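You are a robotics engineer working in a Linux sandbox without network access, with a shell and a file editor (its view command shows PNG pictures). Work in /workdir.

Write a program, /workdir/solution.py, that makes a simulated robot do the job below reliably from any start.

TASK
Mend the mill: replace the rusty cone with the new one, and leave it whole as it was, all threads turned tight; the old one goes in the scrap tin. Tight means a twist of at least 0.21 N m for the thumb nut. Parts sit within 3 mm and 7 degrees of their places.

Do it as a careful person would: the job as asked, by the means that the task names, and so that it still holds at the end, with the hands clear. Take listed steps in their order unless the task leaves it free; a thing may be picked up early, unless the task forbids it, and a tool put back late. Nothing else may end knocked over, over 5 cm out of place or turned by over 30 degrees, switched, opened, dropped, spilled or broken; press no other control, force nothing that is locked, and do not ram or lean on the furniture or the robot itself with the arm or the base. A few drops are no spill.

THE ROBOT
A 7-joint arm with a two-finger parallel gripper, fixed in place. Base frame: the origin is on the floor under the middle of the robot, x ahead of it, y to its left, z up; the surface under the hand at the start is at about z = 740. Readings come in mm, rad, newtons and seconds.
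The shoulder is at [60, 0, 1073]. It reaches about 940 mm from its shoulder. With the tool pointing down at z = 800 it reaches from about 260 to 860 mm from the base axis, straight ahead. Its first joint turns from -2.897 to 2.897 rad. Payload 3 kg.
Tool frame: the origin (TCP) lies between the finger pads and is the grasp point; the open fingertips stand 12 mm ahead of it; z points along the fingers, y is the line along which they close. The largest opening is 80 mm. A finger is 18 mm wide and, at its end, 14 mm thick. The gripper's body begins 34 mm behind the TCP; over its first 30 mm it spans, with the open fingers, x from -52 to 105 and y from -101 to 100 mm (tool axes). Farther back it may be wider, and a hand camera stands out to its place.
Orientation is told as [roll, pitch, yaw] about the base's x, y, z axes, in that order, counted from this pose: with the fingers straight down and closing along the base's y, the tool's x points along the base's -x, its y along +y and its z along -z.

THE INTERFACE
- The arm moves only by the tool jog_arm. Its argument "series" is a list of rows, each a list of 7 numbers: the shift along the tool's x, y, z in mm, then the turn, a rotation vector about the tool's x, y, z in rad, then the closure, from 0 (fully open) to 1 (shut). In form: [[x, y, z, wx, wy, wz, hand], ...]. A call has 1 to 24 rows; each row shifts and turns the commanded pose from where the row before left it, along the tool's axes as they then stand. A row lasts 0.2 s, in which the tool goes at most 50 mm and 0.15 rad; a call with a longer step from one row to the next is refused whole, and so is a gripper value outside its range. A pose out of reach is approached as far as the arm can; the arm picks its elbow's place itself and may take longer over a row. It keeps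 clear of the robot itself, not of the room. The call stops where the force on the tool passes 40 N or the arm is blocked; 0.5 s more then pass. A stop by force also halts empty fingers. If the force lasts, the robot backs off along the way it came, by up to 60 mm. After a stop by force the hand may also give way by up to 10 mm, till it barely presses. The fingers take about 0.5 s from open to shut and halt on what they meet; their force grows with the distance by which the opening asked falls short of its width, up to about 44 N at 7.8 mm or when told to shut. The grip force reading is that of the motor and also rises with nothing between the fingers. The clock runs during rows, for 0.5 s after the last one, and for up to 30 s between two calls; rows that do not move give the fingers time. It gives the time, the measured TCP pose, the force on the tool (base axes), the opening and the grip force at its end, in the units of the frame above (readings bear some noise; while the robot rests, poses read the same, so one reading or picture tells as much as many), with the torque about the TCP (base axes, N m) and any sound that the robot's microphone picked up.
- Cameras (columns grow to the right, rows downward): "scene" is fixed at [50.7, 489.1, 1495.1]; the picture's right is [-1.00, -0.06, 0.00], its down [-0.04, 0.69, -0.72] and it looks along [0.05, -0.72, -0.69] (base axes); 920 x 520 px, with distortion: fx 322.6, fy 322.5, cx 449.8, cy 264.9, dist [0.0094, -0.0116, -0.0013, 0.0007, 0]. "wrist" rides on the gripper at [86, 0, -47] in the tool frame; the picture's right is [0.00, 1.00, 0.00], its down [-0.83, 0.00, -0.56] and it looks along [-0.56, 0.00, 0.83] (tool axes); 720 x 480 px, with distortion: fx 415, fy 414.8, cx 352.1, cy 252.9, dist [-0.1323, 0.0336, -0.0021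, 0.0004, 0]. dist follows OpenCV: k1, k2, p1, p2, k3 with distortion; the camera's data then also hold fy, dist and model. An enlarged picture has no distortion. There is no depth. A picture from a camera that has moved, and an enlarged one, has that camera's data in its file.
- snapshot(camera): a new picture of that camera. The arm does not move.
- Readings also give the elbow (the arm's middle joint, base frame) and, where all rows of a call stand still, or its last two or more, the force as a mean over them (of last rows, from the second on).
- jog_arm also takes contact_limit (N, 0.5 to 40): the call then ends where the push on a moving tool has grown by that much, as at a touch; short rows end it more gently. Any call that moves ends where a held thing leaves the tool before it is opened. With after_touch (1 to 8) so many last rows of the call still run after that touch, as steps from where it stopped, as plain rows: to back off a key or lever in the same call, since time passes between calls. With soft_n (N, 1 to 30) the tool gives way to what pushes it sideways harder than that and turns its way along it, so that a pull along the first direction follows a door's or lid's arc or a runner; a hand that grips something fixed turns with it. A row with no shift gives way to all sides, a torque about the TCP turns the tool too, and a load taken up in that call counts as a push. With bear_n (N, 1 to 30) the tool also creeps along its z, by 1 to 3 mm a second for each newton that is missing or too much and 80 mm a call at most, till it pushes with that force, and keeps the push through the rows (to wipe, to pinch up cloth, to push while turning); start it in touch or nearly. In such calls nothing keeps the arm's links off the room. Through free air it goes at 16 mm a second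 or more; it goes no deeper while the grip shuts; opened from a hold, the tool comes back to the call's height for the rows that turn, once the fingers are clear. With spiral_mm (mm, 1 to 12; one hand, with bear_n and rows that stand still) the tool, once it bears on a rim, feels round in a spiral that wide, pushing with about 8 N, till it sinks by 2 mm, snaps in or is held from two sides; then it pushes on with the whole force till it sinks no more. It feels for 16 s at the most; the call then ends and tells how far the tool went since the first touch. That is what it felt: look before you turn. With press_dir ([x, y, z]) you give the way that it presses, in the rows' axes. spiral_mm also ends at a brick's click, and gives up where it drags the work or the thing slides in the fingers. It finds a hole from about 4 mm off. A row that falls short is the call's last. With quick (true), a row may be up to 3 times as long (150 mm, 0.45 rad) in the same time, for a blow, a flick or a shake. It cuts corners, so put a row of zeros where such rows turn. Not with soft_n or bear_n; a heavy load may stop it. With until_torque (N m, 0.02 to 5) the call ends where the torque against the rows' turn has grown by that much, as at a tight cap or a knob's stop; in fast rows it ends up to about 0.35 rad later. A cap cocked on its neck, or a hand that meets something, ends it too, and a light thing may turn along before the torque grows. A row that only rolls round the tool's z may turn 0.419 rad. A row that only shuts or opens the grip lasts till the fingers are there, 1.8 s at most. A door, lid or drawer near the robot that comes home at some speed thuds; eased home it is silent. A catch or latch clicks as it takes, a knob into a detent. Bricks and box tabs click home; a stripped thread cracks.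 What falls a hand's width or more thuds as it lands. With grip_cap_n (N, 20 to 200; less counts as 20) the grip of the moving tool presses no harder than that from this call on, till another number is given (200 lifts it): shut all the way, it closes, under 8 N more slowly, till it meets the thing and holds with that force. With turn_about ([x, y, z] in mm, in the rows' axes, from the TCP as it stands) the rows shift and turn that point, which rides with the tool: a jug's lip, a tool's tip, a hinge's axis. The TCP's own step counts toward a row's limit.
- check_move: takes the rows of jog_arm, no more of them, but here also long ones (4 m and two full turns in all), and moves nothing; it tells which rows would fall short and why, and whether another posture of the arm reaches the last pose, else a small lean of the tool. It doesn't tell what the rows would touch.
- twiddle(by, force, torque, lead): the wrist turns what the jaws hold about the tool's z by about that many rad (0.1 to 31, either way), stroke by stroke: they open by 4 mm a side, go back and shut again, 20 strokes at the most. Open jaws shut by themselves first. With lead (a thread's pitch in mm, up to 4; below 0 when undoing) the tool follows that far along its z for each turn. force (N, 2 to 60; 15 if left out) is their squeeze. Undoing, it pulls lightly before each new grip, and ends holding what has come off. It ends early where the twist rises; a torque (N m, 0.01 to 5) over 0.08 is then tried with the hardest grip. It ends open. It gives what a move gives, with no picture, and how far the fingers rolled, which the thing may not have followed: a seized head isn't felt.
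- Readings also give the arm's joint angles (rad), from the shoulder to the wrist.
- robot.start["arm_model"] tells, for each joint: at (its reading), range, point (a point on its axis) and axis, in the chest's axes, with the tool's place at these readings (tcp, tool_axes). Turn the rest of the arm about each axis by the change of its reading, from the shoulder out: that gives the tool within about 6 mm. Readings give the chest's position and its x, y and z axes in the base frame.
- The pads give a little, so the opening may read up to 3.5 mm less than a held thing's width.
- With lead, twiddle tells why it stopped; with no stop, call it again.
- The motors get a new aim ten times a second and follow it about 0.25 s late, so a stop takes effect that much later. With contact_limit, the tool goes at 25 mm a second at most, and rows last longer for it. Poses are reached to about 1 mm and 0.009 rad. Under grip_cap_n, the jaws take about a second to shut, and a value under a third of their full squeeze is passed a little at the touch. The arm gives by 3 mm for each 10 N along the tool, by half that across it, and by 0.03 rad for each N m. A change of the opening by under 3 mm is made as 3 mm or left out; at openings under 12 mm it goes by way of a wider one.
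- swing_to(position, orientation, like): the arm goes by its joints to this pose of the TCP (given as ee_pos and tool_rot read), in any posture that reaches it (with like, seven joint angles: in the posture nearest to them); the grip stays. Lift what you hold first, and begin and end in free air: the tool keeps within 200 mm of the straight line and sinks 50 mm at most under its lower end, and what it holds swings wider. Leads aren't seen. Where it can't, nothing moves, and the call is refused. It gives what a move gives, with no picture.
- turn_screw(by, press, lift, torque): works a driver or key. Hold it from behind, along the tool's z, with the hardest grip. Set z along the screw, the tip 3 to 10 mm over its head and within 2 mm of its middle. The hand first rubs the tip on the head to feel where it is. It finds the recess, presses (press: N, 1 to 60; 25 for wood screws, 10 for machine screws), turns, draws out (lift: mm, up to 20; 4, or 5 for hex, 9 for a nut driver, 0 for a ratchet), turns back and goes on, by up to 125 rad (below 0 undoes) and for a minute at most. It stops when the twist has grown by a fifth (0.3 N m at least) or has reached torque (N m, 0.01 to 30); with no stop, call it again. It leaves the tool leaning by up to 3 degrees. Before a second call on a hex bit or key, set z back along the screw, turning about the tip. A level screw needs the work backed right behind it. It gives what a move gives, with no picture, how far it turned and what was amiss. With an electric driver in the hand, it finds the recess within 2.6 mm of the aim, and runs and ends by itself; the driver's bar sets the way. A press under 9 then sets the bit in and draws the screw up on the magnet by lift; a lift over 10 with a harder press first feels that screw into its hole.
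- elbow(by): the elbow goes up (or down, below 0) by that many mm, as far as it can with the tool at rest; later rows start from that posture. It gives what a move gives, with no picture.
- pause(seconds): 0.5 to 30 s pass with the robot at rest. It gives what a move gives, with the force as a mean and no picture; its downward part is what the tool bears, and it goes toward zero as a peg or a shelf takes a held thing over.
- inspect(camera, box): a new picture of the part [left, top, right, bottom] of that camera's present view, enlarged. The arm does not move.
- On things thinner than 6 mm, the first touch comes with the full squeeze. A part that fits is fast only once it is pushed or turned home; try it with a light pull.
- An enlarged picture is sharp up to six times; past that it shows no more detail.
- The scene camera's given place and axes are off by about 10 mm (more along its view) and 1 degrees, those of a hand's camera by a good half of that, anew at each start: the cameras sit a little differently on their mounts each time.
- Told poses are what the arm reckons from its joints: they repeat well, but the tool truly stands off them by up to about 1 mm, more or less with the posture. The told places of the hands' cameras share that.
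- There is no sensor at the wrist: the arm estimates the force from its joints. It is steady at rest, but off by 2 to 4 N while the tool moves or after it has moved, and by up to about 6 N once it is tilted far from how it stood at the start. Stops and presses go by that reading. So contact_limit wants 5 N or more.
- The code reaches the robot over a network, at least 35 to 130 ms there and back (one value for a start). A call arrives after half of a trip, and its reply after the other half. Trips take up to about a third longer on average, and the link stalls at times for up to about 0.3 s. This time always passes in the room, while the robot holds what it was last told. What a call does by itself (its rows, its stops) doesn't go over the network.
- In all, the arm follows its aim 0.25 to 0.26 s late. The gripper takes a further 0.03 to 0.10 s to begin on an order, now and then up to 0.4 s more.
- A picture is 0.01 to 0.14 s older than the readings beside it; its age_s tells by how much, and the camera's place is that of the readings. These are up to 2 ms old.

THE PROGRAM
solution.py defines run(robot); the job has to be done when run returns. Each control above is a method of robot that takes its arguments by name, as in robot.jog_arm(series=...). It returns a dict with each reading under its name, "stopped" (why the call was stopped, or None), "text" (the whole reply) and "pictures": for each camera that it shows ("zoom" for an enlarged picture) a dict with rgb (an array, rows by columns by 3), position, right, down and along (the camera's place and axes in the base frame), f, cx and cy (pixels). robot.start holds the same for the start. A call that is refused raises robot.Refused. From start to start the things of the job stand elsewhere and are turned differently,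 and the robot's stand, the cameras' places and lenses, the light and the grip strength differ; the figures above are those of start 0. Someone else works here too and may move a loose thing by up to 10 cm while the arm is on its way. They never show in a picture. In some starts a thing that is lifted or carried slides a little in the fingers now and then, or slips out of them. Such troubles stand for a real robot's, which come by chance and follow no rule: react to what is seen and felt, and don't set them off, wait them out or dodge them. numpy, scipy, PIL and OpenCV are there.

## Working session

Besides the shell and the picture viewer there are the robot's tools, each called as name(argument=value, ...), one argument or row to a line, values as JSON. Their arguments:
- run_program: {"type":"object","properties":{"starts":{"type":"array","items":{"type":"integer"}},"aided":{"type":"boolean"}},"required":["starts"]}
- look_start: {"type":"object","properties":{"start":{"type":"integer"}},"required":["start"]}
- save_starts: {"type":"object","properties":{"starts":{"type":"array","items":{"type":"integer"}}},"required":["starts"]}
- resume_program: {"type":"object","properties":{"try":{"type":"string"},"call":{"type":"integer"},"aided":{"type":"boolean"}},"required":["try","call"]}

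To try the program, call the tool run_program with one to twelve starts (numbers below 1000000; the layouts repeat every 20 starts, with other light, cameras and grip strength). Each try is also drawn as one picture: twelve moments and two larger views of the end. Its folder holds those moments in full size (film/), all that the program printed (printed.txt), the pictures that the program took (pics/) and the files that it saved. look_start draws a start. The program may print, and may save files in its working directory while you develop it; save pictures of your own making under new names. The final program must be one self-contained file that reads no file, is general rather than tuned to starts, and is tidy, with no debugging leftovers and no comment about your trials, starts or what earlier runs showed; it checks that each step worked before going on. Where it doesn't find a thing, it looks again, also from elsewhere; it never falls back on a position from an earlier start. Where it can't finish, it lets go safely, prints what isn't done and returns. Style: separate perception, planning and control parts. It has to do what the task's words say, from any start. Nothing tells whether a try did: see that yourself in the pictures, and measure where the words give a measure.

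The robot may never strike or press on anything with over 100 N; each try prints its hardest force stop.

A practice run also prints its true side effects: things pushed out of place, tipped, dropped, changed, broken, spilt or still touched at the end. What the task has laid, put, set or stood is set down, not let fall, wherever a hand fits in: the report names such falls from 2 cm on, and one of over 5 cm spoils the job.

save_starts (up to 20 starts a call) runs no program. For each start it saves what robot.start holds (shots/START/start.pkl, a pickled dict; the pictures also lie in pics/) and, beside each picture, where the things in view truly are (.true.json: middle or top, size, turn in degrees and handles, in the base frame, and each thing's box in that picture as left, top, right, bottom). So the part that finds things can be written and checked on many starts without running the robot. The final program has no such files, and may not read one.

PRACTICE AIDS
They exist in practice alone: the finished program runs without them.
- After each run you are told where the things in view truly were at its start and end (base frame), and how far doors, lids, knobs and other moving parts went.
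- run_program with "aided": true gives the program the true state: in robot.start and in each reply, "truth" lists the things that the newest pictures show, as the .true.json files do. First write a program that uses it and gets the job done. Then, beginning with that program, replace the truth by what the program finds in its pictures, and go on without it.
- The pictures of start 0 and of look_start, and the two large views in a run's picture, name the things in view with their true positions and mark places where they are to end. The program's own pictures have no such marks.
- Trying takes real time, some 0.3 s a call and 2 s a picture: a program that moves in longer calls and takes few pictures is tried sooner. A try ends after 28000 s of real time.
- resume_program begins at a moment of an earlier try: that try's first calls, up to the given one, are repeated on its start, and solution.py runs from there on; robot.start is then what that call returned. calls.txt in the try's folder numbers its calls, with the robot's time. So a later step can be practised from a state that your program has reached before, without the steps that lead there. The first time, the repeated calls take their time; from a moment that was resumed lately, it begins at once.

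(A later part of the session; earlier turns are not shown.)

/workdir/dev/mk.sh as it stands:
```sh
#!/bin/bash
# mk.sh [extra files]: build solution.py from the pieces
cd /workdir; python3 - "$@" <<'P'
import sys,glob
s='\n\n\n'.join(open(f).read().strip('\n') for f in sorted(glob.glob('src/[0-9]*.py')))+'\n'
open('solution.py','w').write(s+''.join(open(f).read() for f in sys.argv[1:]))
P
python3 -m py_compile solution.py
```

```bash
cd /workdir; sed -n 1,360p src/4_job.py
```

```text
# ======================================================================================
# Control
# ======================================================================================

TABLE = 740.0
PITCH, THREAD = 1.25, 7.5      # the pitch and the length of the nut's thread
SNUG, TIGHT = 0.08, 0.35       # the twists to which the nut is turned, in N m; 0.21 is asked
SQUEEZE = 30.0
LOOKOUT = np.array([430, 150, TABLE + 360, 0, 0, 0])


class Mishap(Exception):
    """A step went wrong in a way that another try may mend."""


class NoWay(Mishap):
    """A move can't be made, and wasn't begun."""


class DeadEnd(Exception):
    """The job can't be finished."""


class Arm:
    """Moves in terms of stances. `aim` is the commanded stance, `stance` the measured one."""

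    def __init__(self, robot):
        self.robot = robot
        self.aim = stance_at(robot.start["ee_pos"], 0, 0)
        self.note(robot.start)
        self.aim = self.stance
        self.closure = float(np.clip(1 - self.width / 80, 0, 1))

    def note(self, reply):
        turn = Rotation.from_euler("xyz", reply["tool_rot"]).as_rotvec()
        self.tool = frame(reply["ee_pos"], turn) @ POINTING_DOWN
        self.joints, self.elbow = reply["joint angles"], reply["elbow"]
        self.stance = stance_of(self.tool)
        winding = self.aim[3] if abs(self.stance[4]) > 0.1 else heading(self.stance[:3] - SHOULDER) - self.joints[6]
        self.stance[3] = winding + wrap(self.stance[3] - winding)
        self.width, self.squeeze = reply["width"], reply["gripper_force"]
        self.stopped = reply["stopped"] or ""
        if self.stopped:
            self.aim = self.stance
        return reply

    def rows(self, stances):
        poses = [tool_pose(stance) for stance in (self.aim, *stances)]
        steps = [np.linalg.inv(a) @ b for a, b in zip(poses, poses[1:])]
        return [[*map(float, step[:3, 3]), *map(float, Rotation.from_matrix(step[:3, :3]).as_rotvec()), self.closure]
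                for step in steps]

    def can_follow(self, corners):
        stances = np.vstack([between(a, b, 150, 0.5) for a, b in zip([self.aim, *corners], corners)])
        return "would fall short" not in self.robot.check_move(series=self.rows(stances)[:24])

    def move(self, goal, step=30.0, **options):
        """Go straight toward a stance; returns why the arm was stopped on the way, if it was."""
        rows = self.rows([*between(self.aim, goal, step, 0.13), goal])
        self.aim = goal
        for first in range(0, len(rows), 24):
            self.note(self.robot.jog_arm(series=rows[first:first + 24], **options))
            if self.stopped:
                break
        return self.stopped

    def go(self, goal, step=30.0, **options):
        """Get to a stance, making up for what the arm falls short by."""
        for _ in range(2):
            if self.move(goal, step, **options):
                raise Mishap(f"the arm was {self.stopped}")
            error = self.stance - goal
            if np.linalg.norm(error[:3]) < 3 and np.abs(error[3:]).max() < 0.03:
                return
            self.aim = self.stance
        raise Mishap("the arm fell short of its aim")

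    def ease(self, goal, limit=9.0):
        """Get to a stance slowly, stopping at any touch; the second leg makes up for the first one's lag."""
        way = np.linalg.norm((goal - self.aim)[:3])
        if way > 14:
            self.go(goal + (self.aim - goal) * 7 / way, 5.0, contact_limit=limit)
        self.aim = self.stance
        self.go(goal, 3.0, contact_limit=limit)

    def feel(self, goal, limit=6.0):
        """Creep toward a stance; True if something was touched on the way."""
        return bool(self.move(goal, 1.3, contact_limit=limit))

    def lift_elbow(self):
        """Keep the elbow over the arm, where it is clear of the furniture."""
        sag = posture(self.stance)[2][2] - self.elbow[2]
        if sag > 25:
            self.note(self.robot.elbow(by=float(sag)))

    def unwind(self):
        """Take up the plain posture, with the upper arm not rolled, at the same pose of the tool."""
        plain = [heading(self.stance - [*SHOULDER, 0, 0, 0]), -0.5, 0.0, self.joints[3], 0.0, *self.joints[5:]]
        turn = Rotation.from_matrix((self.tool @ POINTING_DOWN)[:3, :3]).as_euler("xyz")
        self.note(self.robot.swing_to(position=self.tool[:3, 3].tolist(), orientation=turn.tolist(), like=plain))
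        self.aim = self.stance

    def hand(self, opening, cap=200.0):
        self.closure = float(np.clip(1 - opening / 80, 0, 1))
        self.note(self.robot.jog_arm(series=[[0, 0, 0, 0, 0, 0, self.closure]] * 2, grip_cap_n=cap))

    def holds(self, width):
        return self.closure == 1 and self.squeeze > 5 and -5 < self.width - width < 3

    def twiddle(self, turn, torque, force=20.0):
        """Turn what lies between the jaws along the nut's thread; returns how far the fingers rolled."""
        lead = float(np.copysign(PITCH, turn))
        reply = self.note(self.robot.twiddle(by=turn, lead=lead, force=force, torque=torque))
        self.aim = self.stance
        self.closure = 1.0 if self.squeeze > 5 else float(np.clip(1 - self.width / 80, 0, 1))
        return abs(reply["fingers rolled"])

    def bear_down(self, stances, **options):
        """Pass through some stances while pressing lightly down."""
        down = [float(v) for v in -self.tool[2, :3]]
        self.note(self.robot.jog_arm(series=self.rows(stances), bear_n=8, press_dir=down, **options))
        self.aim = self.stance

    def wait(self, seconds):
        self.note(self.robot.pause(seconds=seconds))

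    def picture(self):
        return self.robot.snapshot(camera="wrist")["pictures"]["wrist"]


class Job:
    """The steps of the job, each checked by sight or by feel."""

    def __init__(self, robot):
        self.arm = Arm(robot)
        self.mount = np.eye(4)
        self.scene = self.planner = None
        self.references = []       # the survey's stances and pictures
        self.home = set(STACK)     # parts that are known to be on their seats
        self.load = None           # what the hand holds
        self.tight = True          # whether the nut is tight

    # ---- looking and getting about

    def points(self):
        """Points on the hand and on what it holds, in the tool's frame."""
        hand = hand_points(self.arm.width)
        return np.vstack([hand, self.load.body]) if self.load else hand

    def picture(self, margin=6):
        fingers = [apply(self.arm.tool, finger(side, round(self.arm.width))) for side in (-1, 1)]
        return View(self.arm.picture(), self.mount).without(*fingers, margin=margin)

    def look(self):
        """A picture of the table, which is also added to the map."""
        view = self.picture()
        if self.load:
            self.check_hold()
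            view = view.without(apply(self.arm.tool, self.load.body), margin=14)
        self.scene.add_to_map(view)
        return view

    def check_hold(self):
        if not self.arm.holds(self.load.width):
            raise Mishap(f"the {self.load.part.name} has left the fingers")

    @contextmanager
    def attempt(self, stance):
        """Have the planner shun a stance if what is tried there goes wrong."""
        try:
            yield
        except Mishap:
            self.planner.failed.append(stance)
            raise

    def travel(self, goal):
        corners = self.planner.route(self.arm.aim, goal, self.points(), laden=self.load is not None)
        with self.attempt(goal):
            if corners is None or not self.arm.can_follow(corners):
                raise NoWay("the arm has no way there")
            for corner in corners:
                if np.abs((corner - self.arm.aim) * [1, 1, 1, 100, 100, 100]).max() > 1:
                    self.arm.go(corner)
                    self.arm.lift_elbow()

    def reach(self, stance, opening):
        """Bring the hand, opened so far, down to a stance from above."""
        self.arm.hand(opening)
        self.travel(self.planner.hover(stance, self.points()))
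        with self.attempt(stance):
            self.arm.ease(stance)

    def face(self, target, distance, wish=None):
        """Bring the camera to where it has a free view of a point."""
        stance = self.planner.vantage(target, distance, self.arm.aim, self.points(), wish)
        if stance is None:
            raise NoWay("there is no place to look from")
        self.travel(stance)

    def withdraw(self):
        """Rise straight up till the hand and what it holds are free."""
        self.arm.go(self.planner.hover(self.arm.aim, self.points()), 5.0, contact_limit=14.0)

    def survey(self):
        """Find the mill, calibrate the camera on it, and map the table with the tin and the new cone."""
        for aside in (0, -250, 230, -480):
            self.arm.move(raised(self.arm.aim, max(0, TABLE + 330 - self.arm.aim[2])))
            self.arm.move(LOOKOUT + [0, aside, 0, 0, 0, 0])
            first = self.picture(30)
            spots = around(self.arm.aim[:2] + [190, 0], 520, 6)
            found = search(first, mill_with(STACK), np.column_stack([spots, np.full(len(spots), TABLE)]), 6)
            if found and self.study(first, found[0]):
                return
        raise DeadEnd("the mill was not found")

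    def study(self, first, mill):
        """Look round a likely mill and at the table in front of it; False if it isn't the mill."""
        self.scene = Scene(mill)
        self.planner = Planner(self.scene)
        self.scene.add_to_map(first)
        ahead = heading(mill[:3, 3] - SHOULDER)
        middle = mill[:3, 3] + 80 * UP
        stances, views = [self.arm.aim], []
        for target, distance, turn, lean in (
                (mill[:3, 3] + (-220, 170, 0), 450, 0, 0), (mill[:3, 3] + (-220, -170, 0), 450, 0, 0),
                (middle, 350, -1.4, 0), (middle, 300, -1.57, LEAN), (middle, 350, 0, 0),
                (middle, 350, 1.4, 0), (middle, 300, 1.57, LEAN), (middle, 300, 2.5, LEAN)):
            with suppress(Mishap):
                self.face(target, distance, stance_at(target, ahead + turn, lean))
                stances.append(self.arm.aim)
                views.append(self.picture(30))
        close = views[2:]
        if len(close) < 4:
            return False
        mill = calibrate(close, mill)
        if np.median([support(view, mill_with(STACK).solids, mill)[0] for view in close]) < 0.5:
            self.mount[:] = np.eye(4)
            return False
        self.scene = scene = Scene(mill)
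        self.planner = Planner(scene)
        for view in (first, *views):
            scene.add_to_map(view)
        scene.clear_map_under(MILL)
        crank = scene.recognise(close, CRANK, scene.spot_of(CRANK)) or self.examine(CRANK, scene.spot_of(CRANK))
        if not crank:
            raise DeadEnd("the crank was not found")
        scene.put(CRANK, crank.pose)
        scene.crank_turn += scene.crank_error()
        for thing in (TIN, NEW_CONE):
            scene.locate([first, *views], thing)
            if thing not in scene.poses:
                self.find(thing)
            scene.clear_map_under(thing)
        scene.covered.append(scene.middle(NEW_CONE))
        self.references = [(stance, scene.without_parts(view)) for stance, view in zip(stances, [first, *views])]
        return True

    def examine(self, thing, spot):
        """Look at a spot from several sides; returns the sighting of the thing there, or None."""
        views = []
        for turn, lean in ((-1.3, LEAN), (-0.7, 0), (1.0, 0), (2.6, 0)):
            with suppress(NoWay):
                wish = stance_at(spot, heading(spot - SHOULDER) + turn, lean)
                self.face(spot, 220 if isinstance(thing, Part) else 320, wish)
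                views.append(self.look())
        return self.scene.recognise(views, thing, spot) if len(views) > 1 else None

    def suspects(self, thing, last):
        """Go about and yield spots where a missing thing may be, beginning near its last place.

        They are right under that place, where the table has changed since the survey, where such a
        change could be hidden, or else where something looks like the thing."""
        scene = self.scene
        hiding = scene.hiding_places(thing, last)[:7] if isinstance(thing, Part) else []

        def distance(reference):
            view = reference[1]
            return np.linalg.norm(view.pixels(np.array([*last[:2], scene.table])) - view.centre)

        yield from (spot for spot in hiding if np.hypot(*(spot - last)[:2]) < 60)
        for stance, before in sorted(self.references, key=distance):
            with suppress(NoWay):
                self.travel(stance)
                yield from scene.changes(self.look(), before, thing)[:2]
        yield from hiding
        if thing in (TIN, NEW_CONE):
            spots = scene.poses[MILL][:3, 3] + grid((-250, 50), (-400, -130, 130, 400), (0,))
            for spot in sorted(spots, key=lambda spot: np.linalg.norm(spot - last)):
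                with suppress(NoWay):
                    self.face(spot, 380, stance_at(spot, heading(spot - SHOULDER) - 1.4, LEAN))
                    yield from map(thing.middle, scene.sight(self.look(), thing, spot, 230)[:1])

    def find(self, thing):
        """Look hard for a thing: where it was last seen, and then all over the table till it shows plainly."""
        scene = self.scene
        last, tried, sightings = self.arm.stance[:3], [], []
        if thing in scene.poses:
            last = scene.spot_of(thing)
            tried, sightings = [last], [self.examine(thing, last)]
            if thing in self.home and not best_of(sightings, PLAIN):
                return
            if isinstance(thing, Part) and not best_of(sightings):
                del scene.poses[thing]
        suspects = self.suspects(thing, last)
        while not best_of(sightings, PLAIN) and (spot := next(suspects, None)) is not None:
            if all(np.linalg.norm(spot - other) > 20 for other in tried):
                tried.append(spot)
                sightings.append(self.examine(thing, spot))
        found = best_of(sightings, PLAIN) or best_of(sightings)
        if not found:
            raise DeadEnd(f"the {thing.name} was not found")
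        scene.put(thing, found.pose)

    def check(self, thing, view):
        """Bring a thing's pose up to date, finding it anew if need be; True if it was as expected."""
        as_expected = self.scene.confirm(view, thing)
        if not as_expected:
            self.find(thing)
        return as_expected

    def inspect(self, part, wish=None):
        """Take a close look at a part, and at the mill if it is on that.

        The height of a part on the shaft shows only from the side; one that is known to be home isn't doubted."""
        scene = self.scene
        at_mill = scene.is_on_shaft(scene.poses[part])
        trusted = part in self.home and part is not CRANK
        if at_mill and not trusted:
            wish = (self.arm.aim if wish is None else wish) * [1, 1, 1, 1, 0, 0]
        self.face(scene.middle(part), 230 if at_mill else 190, wish)
        view = self.look()
        if at_mill:
            self.check(MILL, view)
        if not trusted:
            self.check(part, view)

    # ---- taking a part

    def plan_taking(self, part, goal):
        """The (stance, opening, load) for taking a part, if possible so that it can go straight to its goal."""
        cost, plan = np.inf, None
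        if goal == SEATED and self.scene.stands(part):
            cost, plan = self.planner.taking(part, True, self.arm.aim)
        if cost > DETOUR:
            other_cost, other = self.planner.taking(part, False, self.arm.aim)
            if other_cost + DETOUR < cost:
                return other
        return plan

    def take(self, part, goal, doubt):
        """Take a part after a fresh look, a hard one if there is doubt, unless it is at its goal."""
        scene = self.scene
        if part not in scene.poses or (doubt and not scene.is_on_shaft(scene.poses[part])):
            self.find(part)
        else:
            plan = self.plan_taking(part, goal)
            self.inspect(part, plan and plan[0])
        if scene.is_at(part, goal):
            return
        plan = self.plan_taking(part, goal)
```

```bash
cd /workdir; sed -n 361,700p src/4_job.py; cat dev/spy.py; cat dev/drop.py
```

```text
        if plan is None:
            self.drag_out(part)
        else:
            self.grasp(*plan)

    def grasp(self, stance, opening, load):
        """Close on a part and lift it clear."""
        scene, arm, part = self.scene, self.arm, load.part
        self.home.discard(part)
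        self.reach(stance, opening)
        off = np.linalg.inv(arm.tool) @ tool_pose(stance)
        load.grip = frame((0, -off[1, 3], 0)) @ off @ load.grip
        with self.attempt(stance):
            if part is NUT and scene.is_on_shaft(scene.poses[part]):
                self.unscrew(stance)
            else:
                arm.hand(0, SQUEEZE)
            if not arm.holds(load.width):
                raise Mishap(f"the fingers missed the {part.name}")
        del scene.poses[part]
        self.load = load
        if stance[5]:
            self.roll_back(stance)
        self.withdraw()

    def roll_back(self, stance):
        """Lift a part that was taken with a rolled hand till the hand has room to stand straight."""
        clear = np.array([*stance[:2], self.scene.table + DEEPEST + 2, *stance[3:]])
        self.arm.go(clear, 3.0, contact_limit=14.0)
        straight = clear * [1, 1, 1, 1, 1, 0]
        self.arm.go(straight, contact_limit=14.0)
        self.load.grip = np.linalg.inv(tool_pose(stance * [1, 1, 1, 1, 1, 0])) @ tool_pose(stance) @ self.load.grip

    def drag_out(self, part):
        """Drag a part that the fingers can't get round into the open, and see where it has ended."""
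        arm = self.arm
        plan = None if self.scene.is_on_shaft(self.scene.poses[part]) else self.planner.dragging(part, arm.aim)
        if plan is None:
            raise Mishap(f"the hand has no room to take the {part.name}")
        start, end = plan
        self.reach(raised(start, 9), 0)
        if arm.feel(raised(start, -9)):
            arm.bear_down([arm.aim] * 3 + list(between(arm.aim, arm.aim + end - start, 5.0, 1.0)))
            self.scene.poses[part] = frame((*(arm.stance - start)[:2], 0)) @ self.scene.poses[part]
        self.withdraw()
        arm.hand(80)
        self.find(part)

    def unscrew(self, stance):
        """Turn the nut off its thread; ends holding it."""
        arm = self.arm
        top = self.scene.table + NUT.seat + NUT.hold[1] + THREAD + 1
        turned, self.tight = 0.0, False
        for _ in range(6):
            turned += arm.twiddle(-31, 0.6)
            if arm.holds(NUT.hold[2]):
                arm.hand(0, SQUEEZE)
                return
            at_end = turned > 2 * np.pi * THREAD / PITCH or arm.stopped
            arm.hand(NUT.hold[2] + 12)
            centred = np.array([*stance[:2], min(arm.stance[2], top), arm.stance[3], 0, 0])
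            arm.ease(centred)
            for _ in range(3 if at_end else 0):
                arm.hand(0, SQUEEZE)
                if not arm.feel(raised(centred, 10), 7.0):
                    return
                arm.hand(NUT.hold[2] + 12)
                arm.ease(centred)
        raise Mishap("the thumb nut does not come off")

    # ---- putting a part down

    def lower(self, stance):
        """Lower the held part till it touches at about this stance; returns how much higher that was."""
        self.arm.move(raised(stance, 9), 5.0, contact_limit=8.0)
        self.check_hold()
        self.arm.feel(raised(stance, -6))
        self.check_hold()
        return self.arm.stance[2] - stance[2]

    def release(self, pose):
        """Let go of the held part, which is to come to rest at this pose."""
        self.scene.poses[self.load.part], self.load = pose, None
        self.open_and_rise()

    def open_and_rise(self):
        self.arm.hand(min(self.arm.width + 14, 80))
        self.withdraw()

    def set_down(self, place, regrip=False):
        """Set the held part down on the table or in the tin, and see where it has come to rest."""
        scene, load, part = self.scene, self.load, self.load.part

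        def plan():
            stance = self.planner.putting(load, place, self.arm.aim, regrip)
            if stance is None:
                raise Mishap(f"there is no room to put the {part.name} {place}")
            return stance

        if place == IN_TIN:
            for _ in range(3):
                self.face(scene.middle(TIN), 260, plan())
                if self.check(TIN, self.look()):
                    break
        stance = plan()
        self.travel(self.planner.hover(stance, self.points()))
        stance[2] += scene.levels(stance[None])[0] - min(load.depth(tool_pose(stance)))
        with self.attempt(stance):
            before, load.sag = load.sag, self.lower(stance)
            if load.sag > before + SHORT_DROP:
                raise Mishap(f"the {part.name} touches down too early")
        pose = self.arm.tool @ load.grip
        middle = part.middle(pose)
        if load.for_mill:
            spot = np.array([*middle[:2], scene.levels(middle[None])[0]])
            self.release(part.resting(0.0, heading(pose[:, 0]), spot))
            self.inspect(part)
        else:
            self.release(pose)
            self.find(part)

    def plan_seating(self):
        stance = self.planner.seating(self.load, self.arm.aim)
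        if stance is None:
            raise Mishap(f"the {self.load.part.name} can't be seated in this grip")
        return stance

    def seat(self):
        """Put the held part on the shaft and see that it is home."""
        part = self.load.part
        stance = self.start_on_shaft()
        if part is NUT:
            self.screw_on(stance)
        else:
            self.slide_on(stance)
        self.inspect(part)

    def start_on_shaft(self):
        """Get the held part's bore over the shaft's tip; returns the stance in which it would be home."""
        arm, part = self.arm, self.load.part
        for _ in range(3):
            self.face(self.scene.middle(MILL), 270, self.plan_seating())
            if self.check(MILL, self.look()):
                break
        stance = self.plan_seating()
        meeting = raised(stance, SHAFT_TOP - part.seat - part.entry)
        self.travel(self.planner.hover(stance, self.points()))
        arm.ease(raised(meeting, 9))
        entered = raised(meeting, -4.5 if part is NUT else -7)
        if arm.feel(entered):
            self.work_in(entered)
        return np.array([*arm.aim[:2], *stance[2:]])

    def slide_on(self, stance):
        """Lead the held part down the shaft to its seat and let go of it."""
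        scene, arm, part = self.scene, self.arm, self.load.part
        if stance[2] < scene.table + DEEPEST:
            clear = np.array([*stance[:2], scene.table + DEEPEST + 2, *stance[3:]])
            if arm.move(clear, 5.0, contact_limit=8.0):
                self.work_in(clear)
            stance = np.array([*arm.aim[:2], *stance[2:5], DODGE])
            arm.move(np.array([*arm.aim[:5], DODGE]), contact_limit=14.0)
            self.lower(stance)
        elif self.lower(stance) > 7:
            self.work_in(stance, play=SHORT_DROP)
        if arm.stance[2] < stance[2] - 4:
            raise Mishap(f"the {part.name} has not met its seat")
        if part is WORM or abs(arm.stance[2] - stance[2]) < 3:
            self.home.add(part)    # the worm's foot can't be seen, but the lid seats only if the worm is home
        self.release(standing(*scene.seat(part)[:3, 3], heading((arm.tool @ self.load.grip)[:, 0])))

    def work_in(self, stance, play=3.5):
        """Work a part that has caught on an edge down to this stance, or to within `play` of it.

        A part that has slid down in the fingers is home before the hand is."""
        arm, start = self.arm, self.arm.aim
        self.check_hold()
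        arm.bear_down([start] * 3, spiral_mm=5)
        if arm.stance[2] > start[2] - 2:
            arm.bear_down([*between(arm.aim, raised(start, arm.aim[2] - start[2]), 1.5, 0.01)])
        if arm.stance[2] > stance[2] + 3.5:
            arm.feel(raised(arm.aim, stance[2] - 2 - arm.aim[2]))
        if arm.stance[2] > stance[2] + play:
            raise Mishap(f"the {self.load.part.name} does not go down the shaft")

    def screw_on(self, stance):
        """Set the held nut on its thread and run it down till it is snug."""
        self.arm.feel(raised(stance, 1.5))
        self.check_hold()
        self.load, self.scene.poses[NUT] = None, frame(THREAD * UP) @ self.scene.seat(NUT)
        self.turn_nut(SNUG, force=20.0)

    def turn_nut(self, torque, force):
        """Turn the nut, which lies between the jaws, down its thread till the twist has grown to this."""
        arm, seat = self.arm, self.scene.seat(NUT)
        height = seat[2, 3] + NUT.hold[1]
        for _ in range(5):
            arm.hand(NUT.hold[2] + 12)
            arm.ease(np.array([*seat[:2, 3], np.clip(arm.stance[2], height, height + THREAD - 1), arm.stance[3], 0, 0]))
            arm.twiddle(31, torque, force)
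            if arm.width < NUT.hold[2] - 5:
                raise Mishap("the fingers missed the thumb nut")
            if "torque asked" in arm.stopped:
                self.scene.poses[NUT] = seat
                self.open_and_rise()
                return
        raise Mishap("the thumb nut does not get tight")

    def straighten_crank(self):
        """Close the jaws on the crank's knob where it belongs, as the nut drags the crank round."""
        stance = self.planner.straightening(self.arm.aim)
        if stance is None:
            return
        try:
            self.reach(stance, 64)
            self.arm.hand(0, 20.0)
            self.open_and_rise()
        except Mishap as mishap:
            self.recover(mishap)

    def tighten(self):
        """Give the snug nut its full twist."""
        self.inspect(NUT)
        plan = self.plan_taking(NUT, SEATED) if self.scene.is_at(NUT, SEATED) else None
        if plan is None:
            raise Mishap("the thumb nut can't be tightened")
        self.reach(*plan[:2])
        self.turn_nut(TIGHT, force=60.0)
        self.tight = True

    # ---- the job

    def recover(self, mishap):
        """Get the hand free after a mishap."""
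        print(f"Mishap: {mishap}.")
        self.free_hand()

    def free_hand(self):
        """Note whether the load is lost, open empty fingers, and rise. A load that stays may have slid."""
        arm, load = self.arm, self.load
        arm.wait(1.5)
        arm.aim = arm.stance
        if load and not arm.holds(load.width):
            if self.scene.is_on_shaft(arm.tool @ load.grip):
                self.scene.poses[load.part] = self.scene.seat(load.part)
            self.load = None
        if self.load:
            load.for_mill = False
        elif arm.closure == 1:
            arm.hand(min(arm.width + 14, 80))
        least = np.clip(self.scene.table + 280 - arm.aim[2], 0, 25)
        arm.move(self.planner.hover(arm.aim, self.points(), least), 5.0, contact_limit=14.0)

    def untwist(self):
        """Unwind the arm, high over the table's near side, if its upper arm has rolled round."""
        if abs(self.arm.joints[2]) > 1.6:
            self.travel(LOOKOUT)
            with suppress(self.arm.robot.Refused):
                self.arm.unwind()

    def bring(self, part, goal):
        """Get a part onto the table, into the tin or onto its seat, by way of the table if need be."""
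        doubt = False
        for _ in range(14):
            try:
                if not self.load:
                    self.untwist()
                    self.take(part, goal, doubt)
                doubt = False
                if self.load and goal == SEATED and self.load.for_mill:
                    self.seat()
                elif self.load:
                    self.set_down(IN_TIN if goal == IN_TIN else ON_TABLE, regrip=goal == SEATED)
                if self.scene.is_at(part, goal):
                    return
            except Mishap as mishap:
                doubt = True
                self.recover(mishap)
        raise DeadEnd(f"the {part.name} is not {goal}")

    def finish(self):
        """Straighten the crank, tighten the nut and look the work over; True if nothing is amiss."""
        try:
            if not self.tight:
                self.straighten_crank()
                self.tighten()
            self.inspect(OLD_CONE)
            self.inspect(NUT)
            self.find(CRANK)
        except Mishap as mishap:
            self.recover(mishap)
            return False
        return next_step(self.scene) is None

    def mend(self):
        for _ in range(4):
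            for _ in range(3 * len(STACK)):
                if step := next_step(self.scene):
                    self.bring(*step)
            if next_step(self.scene) is None and self.finish():
                return
        raise DeadEnd("the finished mill does not pass its check")

    def let_go(self):
        """Leave what the hand holds on the table, or else on whatever lies under it."""
        self.free_hand()
        try:
            if self.load:
                self.set_down(ON_TABLE)
        except (Mishap, DeadEnd) as mishap:
            self.recover(mishap)
        if self.load:
            self.arm.move(raised(self.arm.aim, self.scene.table - self.arm.aim[2]), 5.0, contact_limit=8.0)
            self.scene.poses[self.load.part], self.load = self.arm.tool @ self.load.grip, None
            self.free_hand()

    def undone(self):
        if self.scene is None:
            return ["everything"]
        goals = ((OLD_CONE, IN_TIN), *((part, SEATED) for part in MENDED))
        amiss = [f"the {part.name} is not {goal}" for part, goal in goals if part not in self.scene.parts(goal)]
        return amiss if self.tight else [*amiss, "the thumb nut is not tight"]


def run(robot):
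    job = Job(robot)
    try:
        job.survey()
        job.mend()
        print("The mill is mended and the rusty cone is in the scrap tin.")
    except (DeadEnd, Mishap, robot.Refused) as trouble:
        if job.scene:
            job.let_go()
        print(f"Stopped: {trouble}. Not done: {'; '.join(job.undone())}.")




# ---------------- dev wrapper ----------------
import time as _time, traceback as _tb, json as _json, pickle as _pk
np.set_printoptions(precision=1, suppress=True, linewidth=200)
_LOG = open('log.txt', 'w'); _TR = {}; _S = {'t': 0, 'n': 0, 'pic': 0, 'job': None}
_NAMES = {'thumb nut': 'thumb nut', 'crank': 'mill crank', 'hopper': 'seed hopper', 'lid': 'hopper lid', 'feed worm': 'feed worm', 'housing': 'mill housing',
          'grinding ring': 'grinding ring', 'new cone': 'cone', 'rusty cone': 'rusty cone', 'scrap tin': 'scrap tin'}
_MID = {'thumb nut': (0, 0, 9), 'crank': (31, 0, 17), 'hopper': (0, 0, 28), 'lid': (0, 0, 12), 'feed worm': (0, 0, 27.5), 'housing': (0, 0, 26),
        'grinding ring': (0, 0, 13), 'new cone': (0, 0, 12), 'rusty cone': (0, 0, 12), 'scrap tin': (0, 0, 4)}
def L(*a):
    print('%6.1f #%d' % (_S['t'], _S['n']), *a, file=_LOG, flush=True)
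def _err(th, pose):
    t = _TR.get(_NAMES.get(th.name))
    if t is None: return ''
    return 'err %s tilt %s/%.0f yaw %s/%.0f%s' % (apply(pose, _MID[th.name]) - t['centre'], t.get('tilt'), np.degrees(np.arccos(min(1, pose[2, 2]))), t.get('yaw'), np.degrees(heading(pose[:, 0])), '' if t['n'] >= _S['n'] - 1 else ' OLD')
class _Proxy:
    def __init__(s, r): s._r = r; s.start = r.start; s.Refused = r.Refused
    def __getattr__(s, name):
        f = getattr(s._r, name)
        def call(**kw):
            if _S['n'] > _S.get('limit', 900): raise KeyboardInterrupt('call limit')
            rep = f(**kw); _S['n'] += 1; _S['t'] = rep.get('time', _S['t'])
            for t in rep.get('truth', []):
                if 'centre' in t: _TR[t['name']] = dict(t, n=_S['n'])
            if name == 'snapshot': _S['pic'] += 1
            elif name == 'check_move':
                if 'would fall short' in rep: L('   check_move', str(rep['would fall short'])[:300])
            else:
                o = {k: v for k, v in kw.items() if k != 'series'}
                L('     .', name, len(kw.get('series', [])), o or '', rep['ee_pos'], rep['tool_rot'], 'F', rep['wrist_force'], 'w', rep['width'], 'g', rep['gripper_force'], (rep['stopped'] or '')[:140], rep.get('fingers rolled', ''), rep.get('heard', ''), 'q3 %.1f elb %.0f' % (rep['joint angles'][2], rep['elbow'][2]))
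            return rep
        return call
def _wrap(cls, name, before=None, after=None):
    f = getattr(cls, name)
    def g(s, *a, **k):
        if before: before(s, *a, **k)
        r = f(s, *a, **k)
        if after: after(s, r, *a, **k)
        return r
    setattr(cls, name, g)
for _n in ('take', 'set_down', 'seat', 'find', 'bring', 'work_in', 'free_hand', 'screw_on', 'unscrew', 'finish', 'drag_out', 'tighten', 'straighten_crank'):
    _wrap(Job, _n, lambda s, *a, _n=_n, **k: L('==', _n, *[getattr(x, 'name', x) for x in a]))
def _conf(s, r, view, th):
    p = s.poses.get(th); look = mill_with(s.parts(SEATED)) if th is MILL else th
    L('  confirm', th.name, r, 'pic', _S['pic'], *(() if p is None else (p[:3, 3], 'sup %.2f' % support(s.alone(view, th, s.spot_of(th)), look.shape(p), p)[0], s.place_of(th) if isinstance(th, Part) else '%.1f' % np.degrees(heading(p[:, 0])), _err(th, p))))
_wrap(Scene, 'confirm', after=_conf)
def _rec(s, r, views, th, spot):
    p = r.pose if r else None; t = _TR.get(_NAMES.get(th.name))
    L('  recognise', th.name, bool(r), 'pics', _S['pic'] - len(views) + 1, len(views), 'spot', spot, *(('true', t['centre'], t['tilt'], t['yaw']) if t else ()), *(() if p is None else ('sup', np.array([100 * marks(s.alone(v, th, spot), s.looks(th), s.fit(v, th, p))[0] for v in views]).round(), 'w %.0f' % r.weight, th.middle(p), _err(th, p))))
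    _pk.dump(({t.name: p for t, p in _S['poses'].items()}, s.corner, np.packbits(s.bare), s.crank_turn, _S['job'].mount, th.name, spot, _S['pic'], len(views), t), open('rec%d.pkl' % _S['pic'], 'wb'))
_wrap(Scene, 'recognise', lambda s, *a: _S.update(poses=dict(s.poses)), _rec)
def _chg(s, r, view, before, th):
    t = _TR.get(_NAMES.get(th.name)); k = [b for _, b in _S['job'].references].index(before)
    L('  changes', th.name, 'pic', _S['pic'], 'ref', k + 1, [tuple(int(v) for v in p) for p in r[:4]], 'true', t and t['centre'])
    _pk.dump(({t.name: p for t, p in s.poses.items()}, s.corner, np.packbits(s.bare), s.crank_turn, _S['job'].mount, th.name, k + 1, _S['pic'], t), open('chg%d.pkl' % _S['pic'], 'wb'))
_wrap(Scene, 'changes', after=_chg)
def _dump(s, *a, **k):
    sc = s.scene; _pk.dump(({t.name: p for t, p in sc.poses.items()}, sc.corner, np.packbits(sc.bare), sc.crank_turn, s.mount), open('state%d.pkl' % _S['n'], 'wb'))
_wrap(Job, 'bring', _dump)
_wrap(Job, '__init__', lambda s, r: _S.update(job=s))
_wrap(Job, 'lower', after=lambda s, r, st: L('  lower', s.load.part.name, '%.1f' % r))
_wrap(Job, 'finish', after=lambda s, r: L('  crank error %.1f' % np.degrees(s.scene.crank_error())))
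_wrap(Job, 'grasp', lambda s, st, op, ld: L('  grasp', ld.part.name, 'mill' if ld.for_mill else 'any', st[:3], np.degrees(st[3:]), op))
_wrap(Planner, 'taking', after=lambda s, r, part, fm, cur: s.scene is _S['job'].scene and r[0] > 4 and L('  taking cost', part.name, fm, '%.1f' % r[0]))
_wrap(Arm, 'unwind', lambda s: L('== unwind'))
_print = print
def print(*a, **k):
    _print(*a, **k)
    if 'file' not in k: L('PRINT', *a)
_RESUME = None
def _load(s):
    f, step, n = _RESUME; _S['n'] = n
    poses, corner, bare, ct, mount = _pk.loads(f); names = {t.name: t for t in (*STACK, NEW_CONE, TIN, MILL)}
    sc = Scene(poses['mill']); sc.corner = corner; axes = [span(st, st + 1280, CELL) for st in corner]; sc.cells = grid(*axes, [sc.table]).reshape(len(axes[0]), -1, 3)
    sc.poses = {names[k]: p for k, p in poses.items()}; sc.bare = np.unpackbits(bare)[:sc.bare.size].reshape(sc.bare.shape); sc.crank_turn = ct
    s.scene = sc; s.planner = Planner(sc); s.mount[:] = mount; s.home = set(sc.parts(SEATED)) - {CRANK}
_run = run
def run(robot):
    t0 = _time.process_time()
    if _RESUME:
        Job.survey = _load
    try: _run(_Proxy(robot))
    except (Exception, KeyboardInterrupt) as e:
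        L(_tb.format_exc()); _print('CRASH', repr(e)[:200], _tb.format_exc().split('\n')[-4])
    L('cpu', _time.process_time() - t0)

# ---- dev: let go of parts in mid-carry, to practise finding them
import os as _os
_RNG = np.random.default_rng(int.from_bytes(_os.urandom(4), 'little'))
_DROPS = {'n': 0, 'which': set(_RNG.choice(np.arange(1, 17), 3, replace=False).tolist())}
_S['limit'] = 900
_travel = Job.travel
def _bring_count(s, *a): _DROPS['n'] += 1
_wrap(Job, 'bring', _bring_count)
def travel(s, goal):
    if s.load and _DROPS['n'] in _DROPS['which']:
        corners = s.planner.route(s.arm.aim, goal, s.points(), laden=True)
        if corners is not None and s.arm.can_follow(corners):
            _DROPS['which'].discard(_DROPS['n'])
            ends = [s.arm.aim, *corners]; lens = np.array([np.linalg.norm((b - a)[:3]) for a, b in zip(ends, ends[1:])]); d = _RNG.uniform(0.1, 0.9) * lens.sum()
            for a, b, l in zip(ends, ends[1:], lens):
                if d < l: s.arm.move(a + (b - a) * d / l); break
                if l > 1: s.arm.move(b)
                d -= l
            L('DROP', s.load.part.name, s.arm.stance[:3]); s.arm.hand(min(s.arm.width + 9, 80)); raise Mishap('dropped')
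    _travel(s, goal)
Job.travel = travel
```

View /workdir/v/a.png

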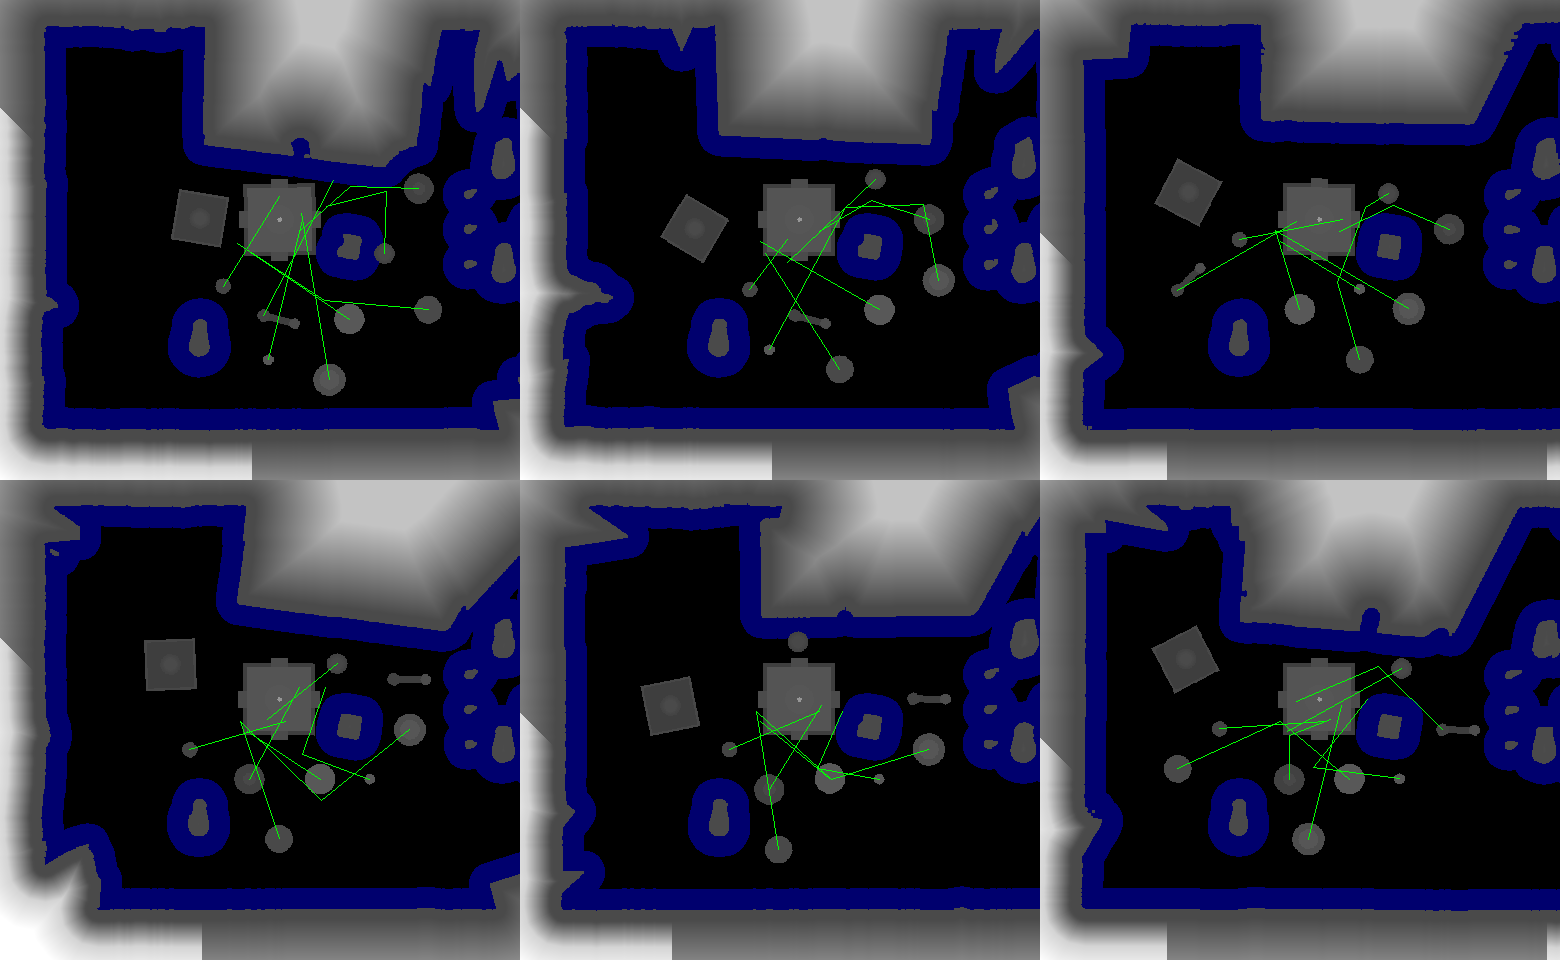

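```bash
cd /workdir; cat dev/routes.py | head -50; cat dev/sum.sh dev/ev.sh dev/mv.sh; dev/mk.sh dev/spy.py; ls; df -h . | tail -1
```

```text
from P import *
ims=[]
for d,n in (('039_start22',215),('039_start36',207),('039_start33',205),('039_start20',205),('039_start32',230),('039_start35',205)):
    f=sorted(glob.glob('/workdir/runs/%s/state*.pkl'%d),key=lambda f:abs(int(f.split('state')[-1][:-4])-n))[0]
    sc,_=state(f); pl=Planner(sc); room=Room(sc); h=np.maximum(sc.clutter(),sc.tops(sc.poses))
    im=np.dstack([np.clip(h/2+60*(h>0),0,255)]*3).astype(np.uint8); im[...,2][room.near_clutter&(h==0)]=110; im=im.copy()
    for part in MENDED:
        c,p=pl.taking(part,True,stance_at((600,200,1000),1,0))
        if not p: continue
        st,op,load=p; pose=sc.poses.pop(part); pts=np.vstack([hand_points(load.width),load.body]); a=pl.hover(st,pts)
        v=pl.vantage(sc.middle(MILL),270,a,pts,pl.seating(load,a)); t0=time.process_time(); r=pl.route(a,v,pts,True); dt=time.process_time()-t0
        sc.poses[part]=pose
        px=np.array(sc.cell(np.array([a,*r]))).T[:,::-1]; cv2.polylines(im,[px.astype(np.int32)],False,(0,255,0),1)
        print(d,part.name,len(r),'%.1fs'%dt,end='; ')
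    print(); ims.append(im[60:540,80:600][::-1,::-1])
show(ims,3)
#!/bin/bash
# sum.sh RUN : the notable lines of each try
for d in /workdir/runs/$1_*; do echo "--- $(basename $d)"; grep -E 'PRINT|== (find|work_in)|crank error|Error|cpu|False|check_move' $d/log.txt | cut -c1-${2:-170} | head -${3:-14}; done
#!/bin/bash
# ev.sh RUN FROMCALL TOCALL [pattern] : compact events
grep -v '     \. ' /workdir/runs/$1*/log.txt | awk -v a=$2 -v b=$3 '{n=substr($2,2)+0} n>=a && n<=b' | grep -E "${4:-.}" | cut -c8- | sed 's/  */ /g; s/ on the table//; s/recognise/R/; s/pics //; s/confirm/C/; s/thumb //g; s/Mishap: //; s/\[ /[/g; s/ yaw [^ ]*$//; s/spot \[[^]]*\] //' | cut -c1-${W:-150}
#!/bin/bash
# mv.sh RUN FROMCALL TOCALL : moves
awk -v a=$2 -v b=$3 '{n=substr($2,2)+0} n>=a && n<=b' /workdir/runs/$1*/log.txt | cut -c8- | sed "s/  */ /g; s/ \. jog_arm//; s/{'contact_limit': \([0-9]*\).0}/L\1/; s/{'grip_cap_n': \([0-9]*\).0}/G\1/; s/, /,/g; s/stopped in row/row/; s/the force on the tool changed.*/TOUCH/; s/'press_dir[^]]*\]//" | cut -c1-${W:-170}
__pycache__
dev
pics
runs
shots
solution.py
src
start0
tab.py
v
/dev/vda        252G  4.9G   77G   7% /
```

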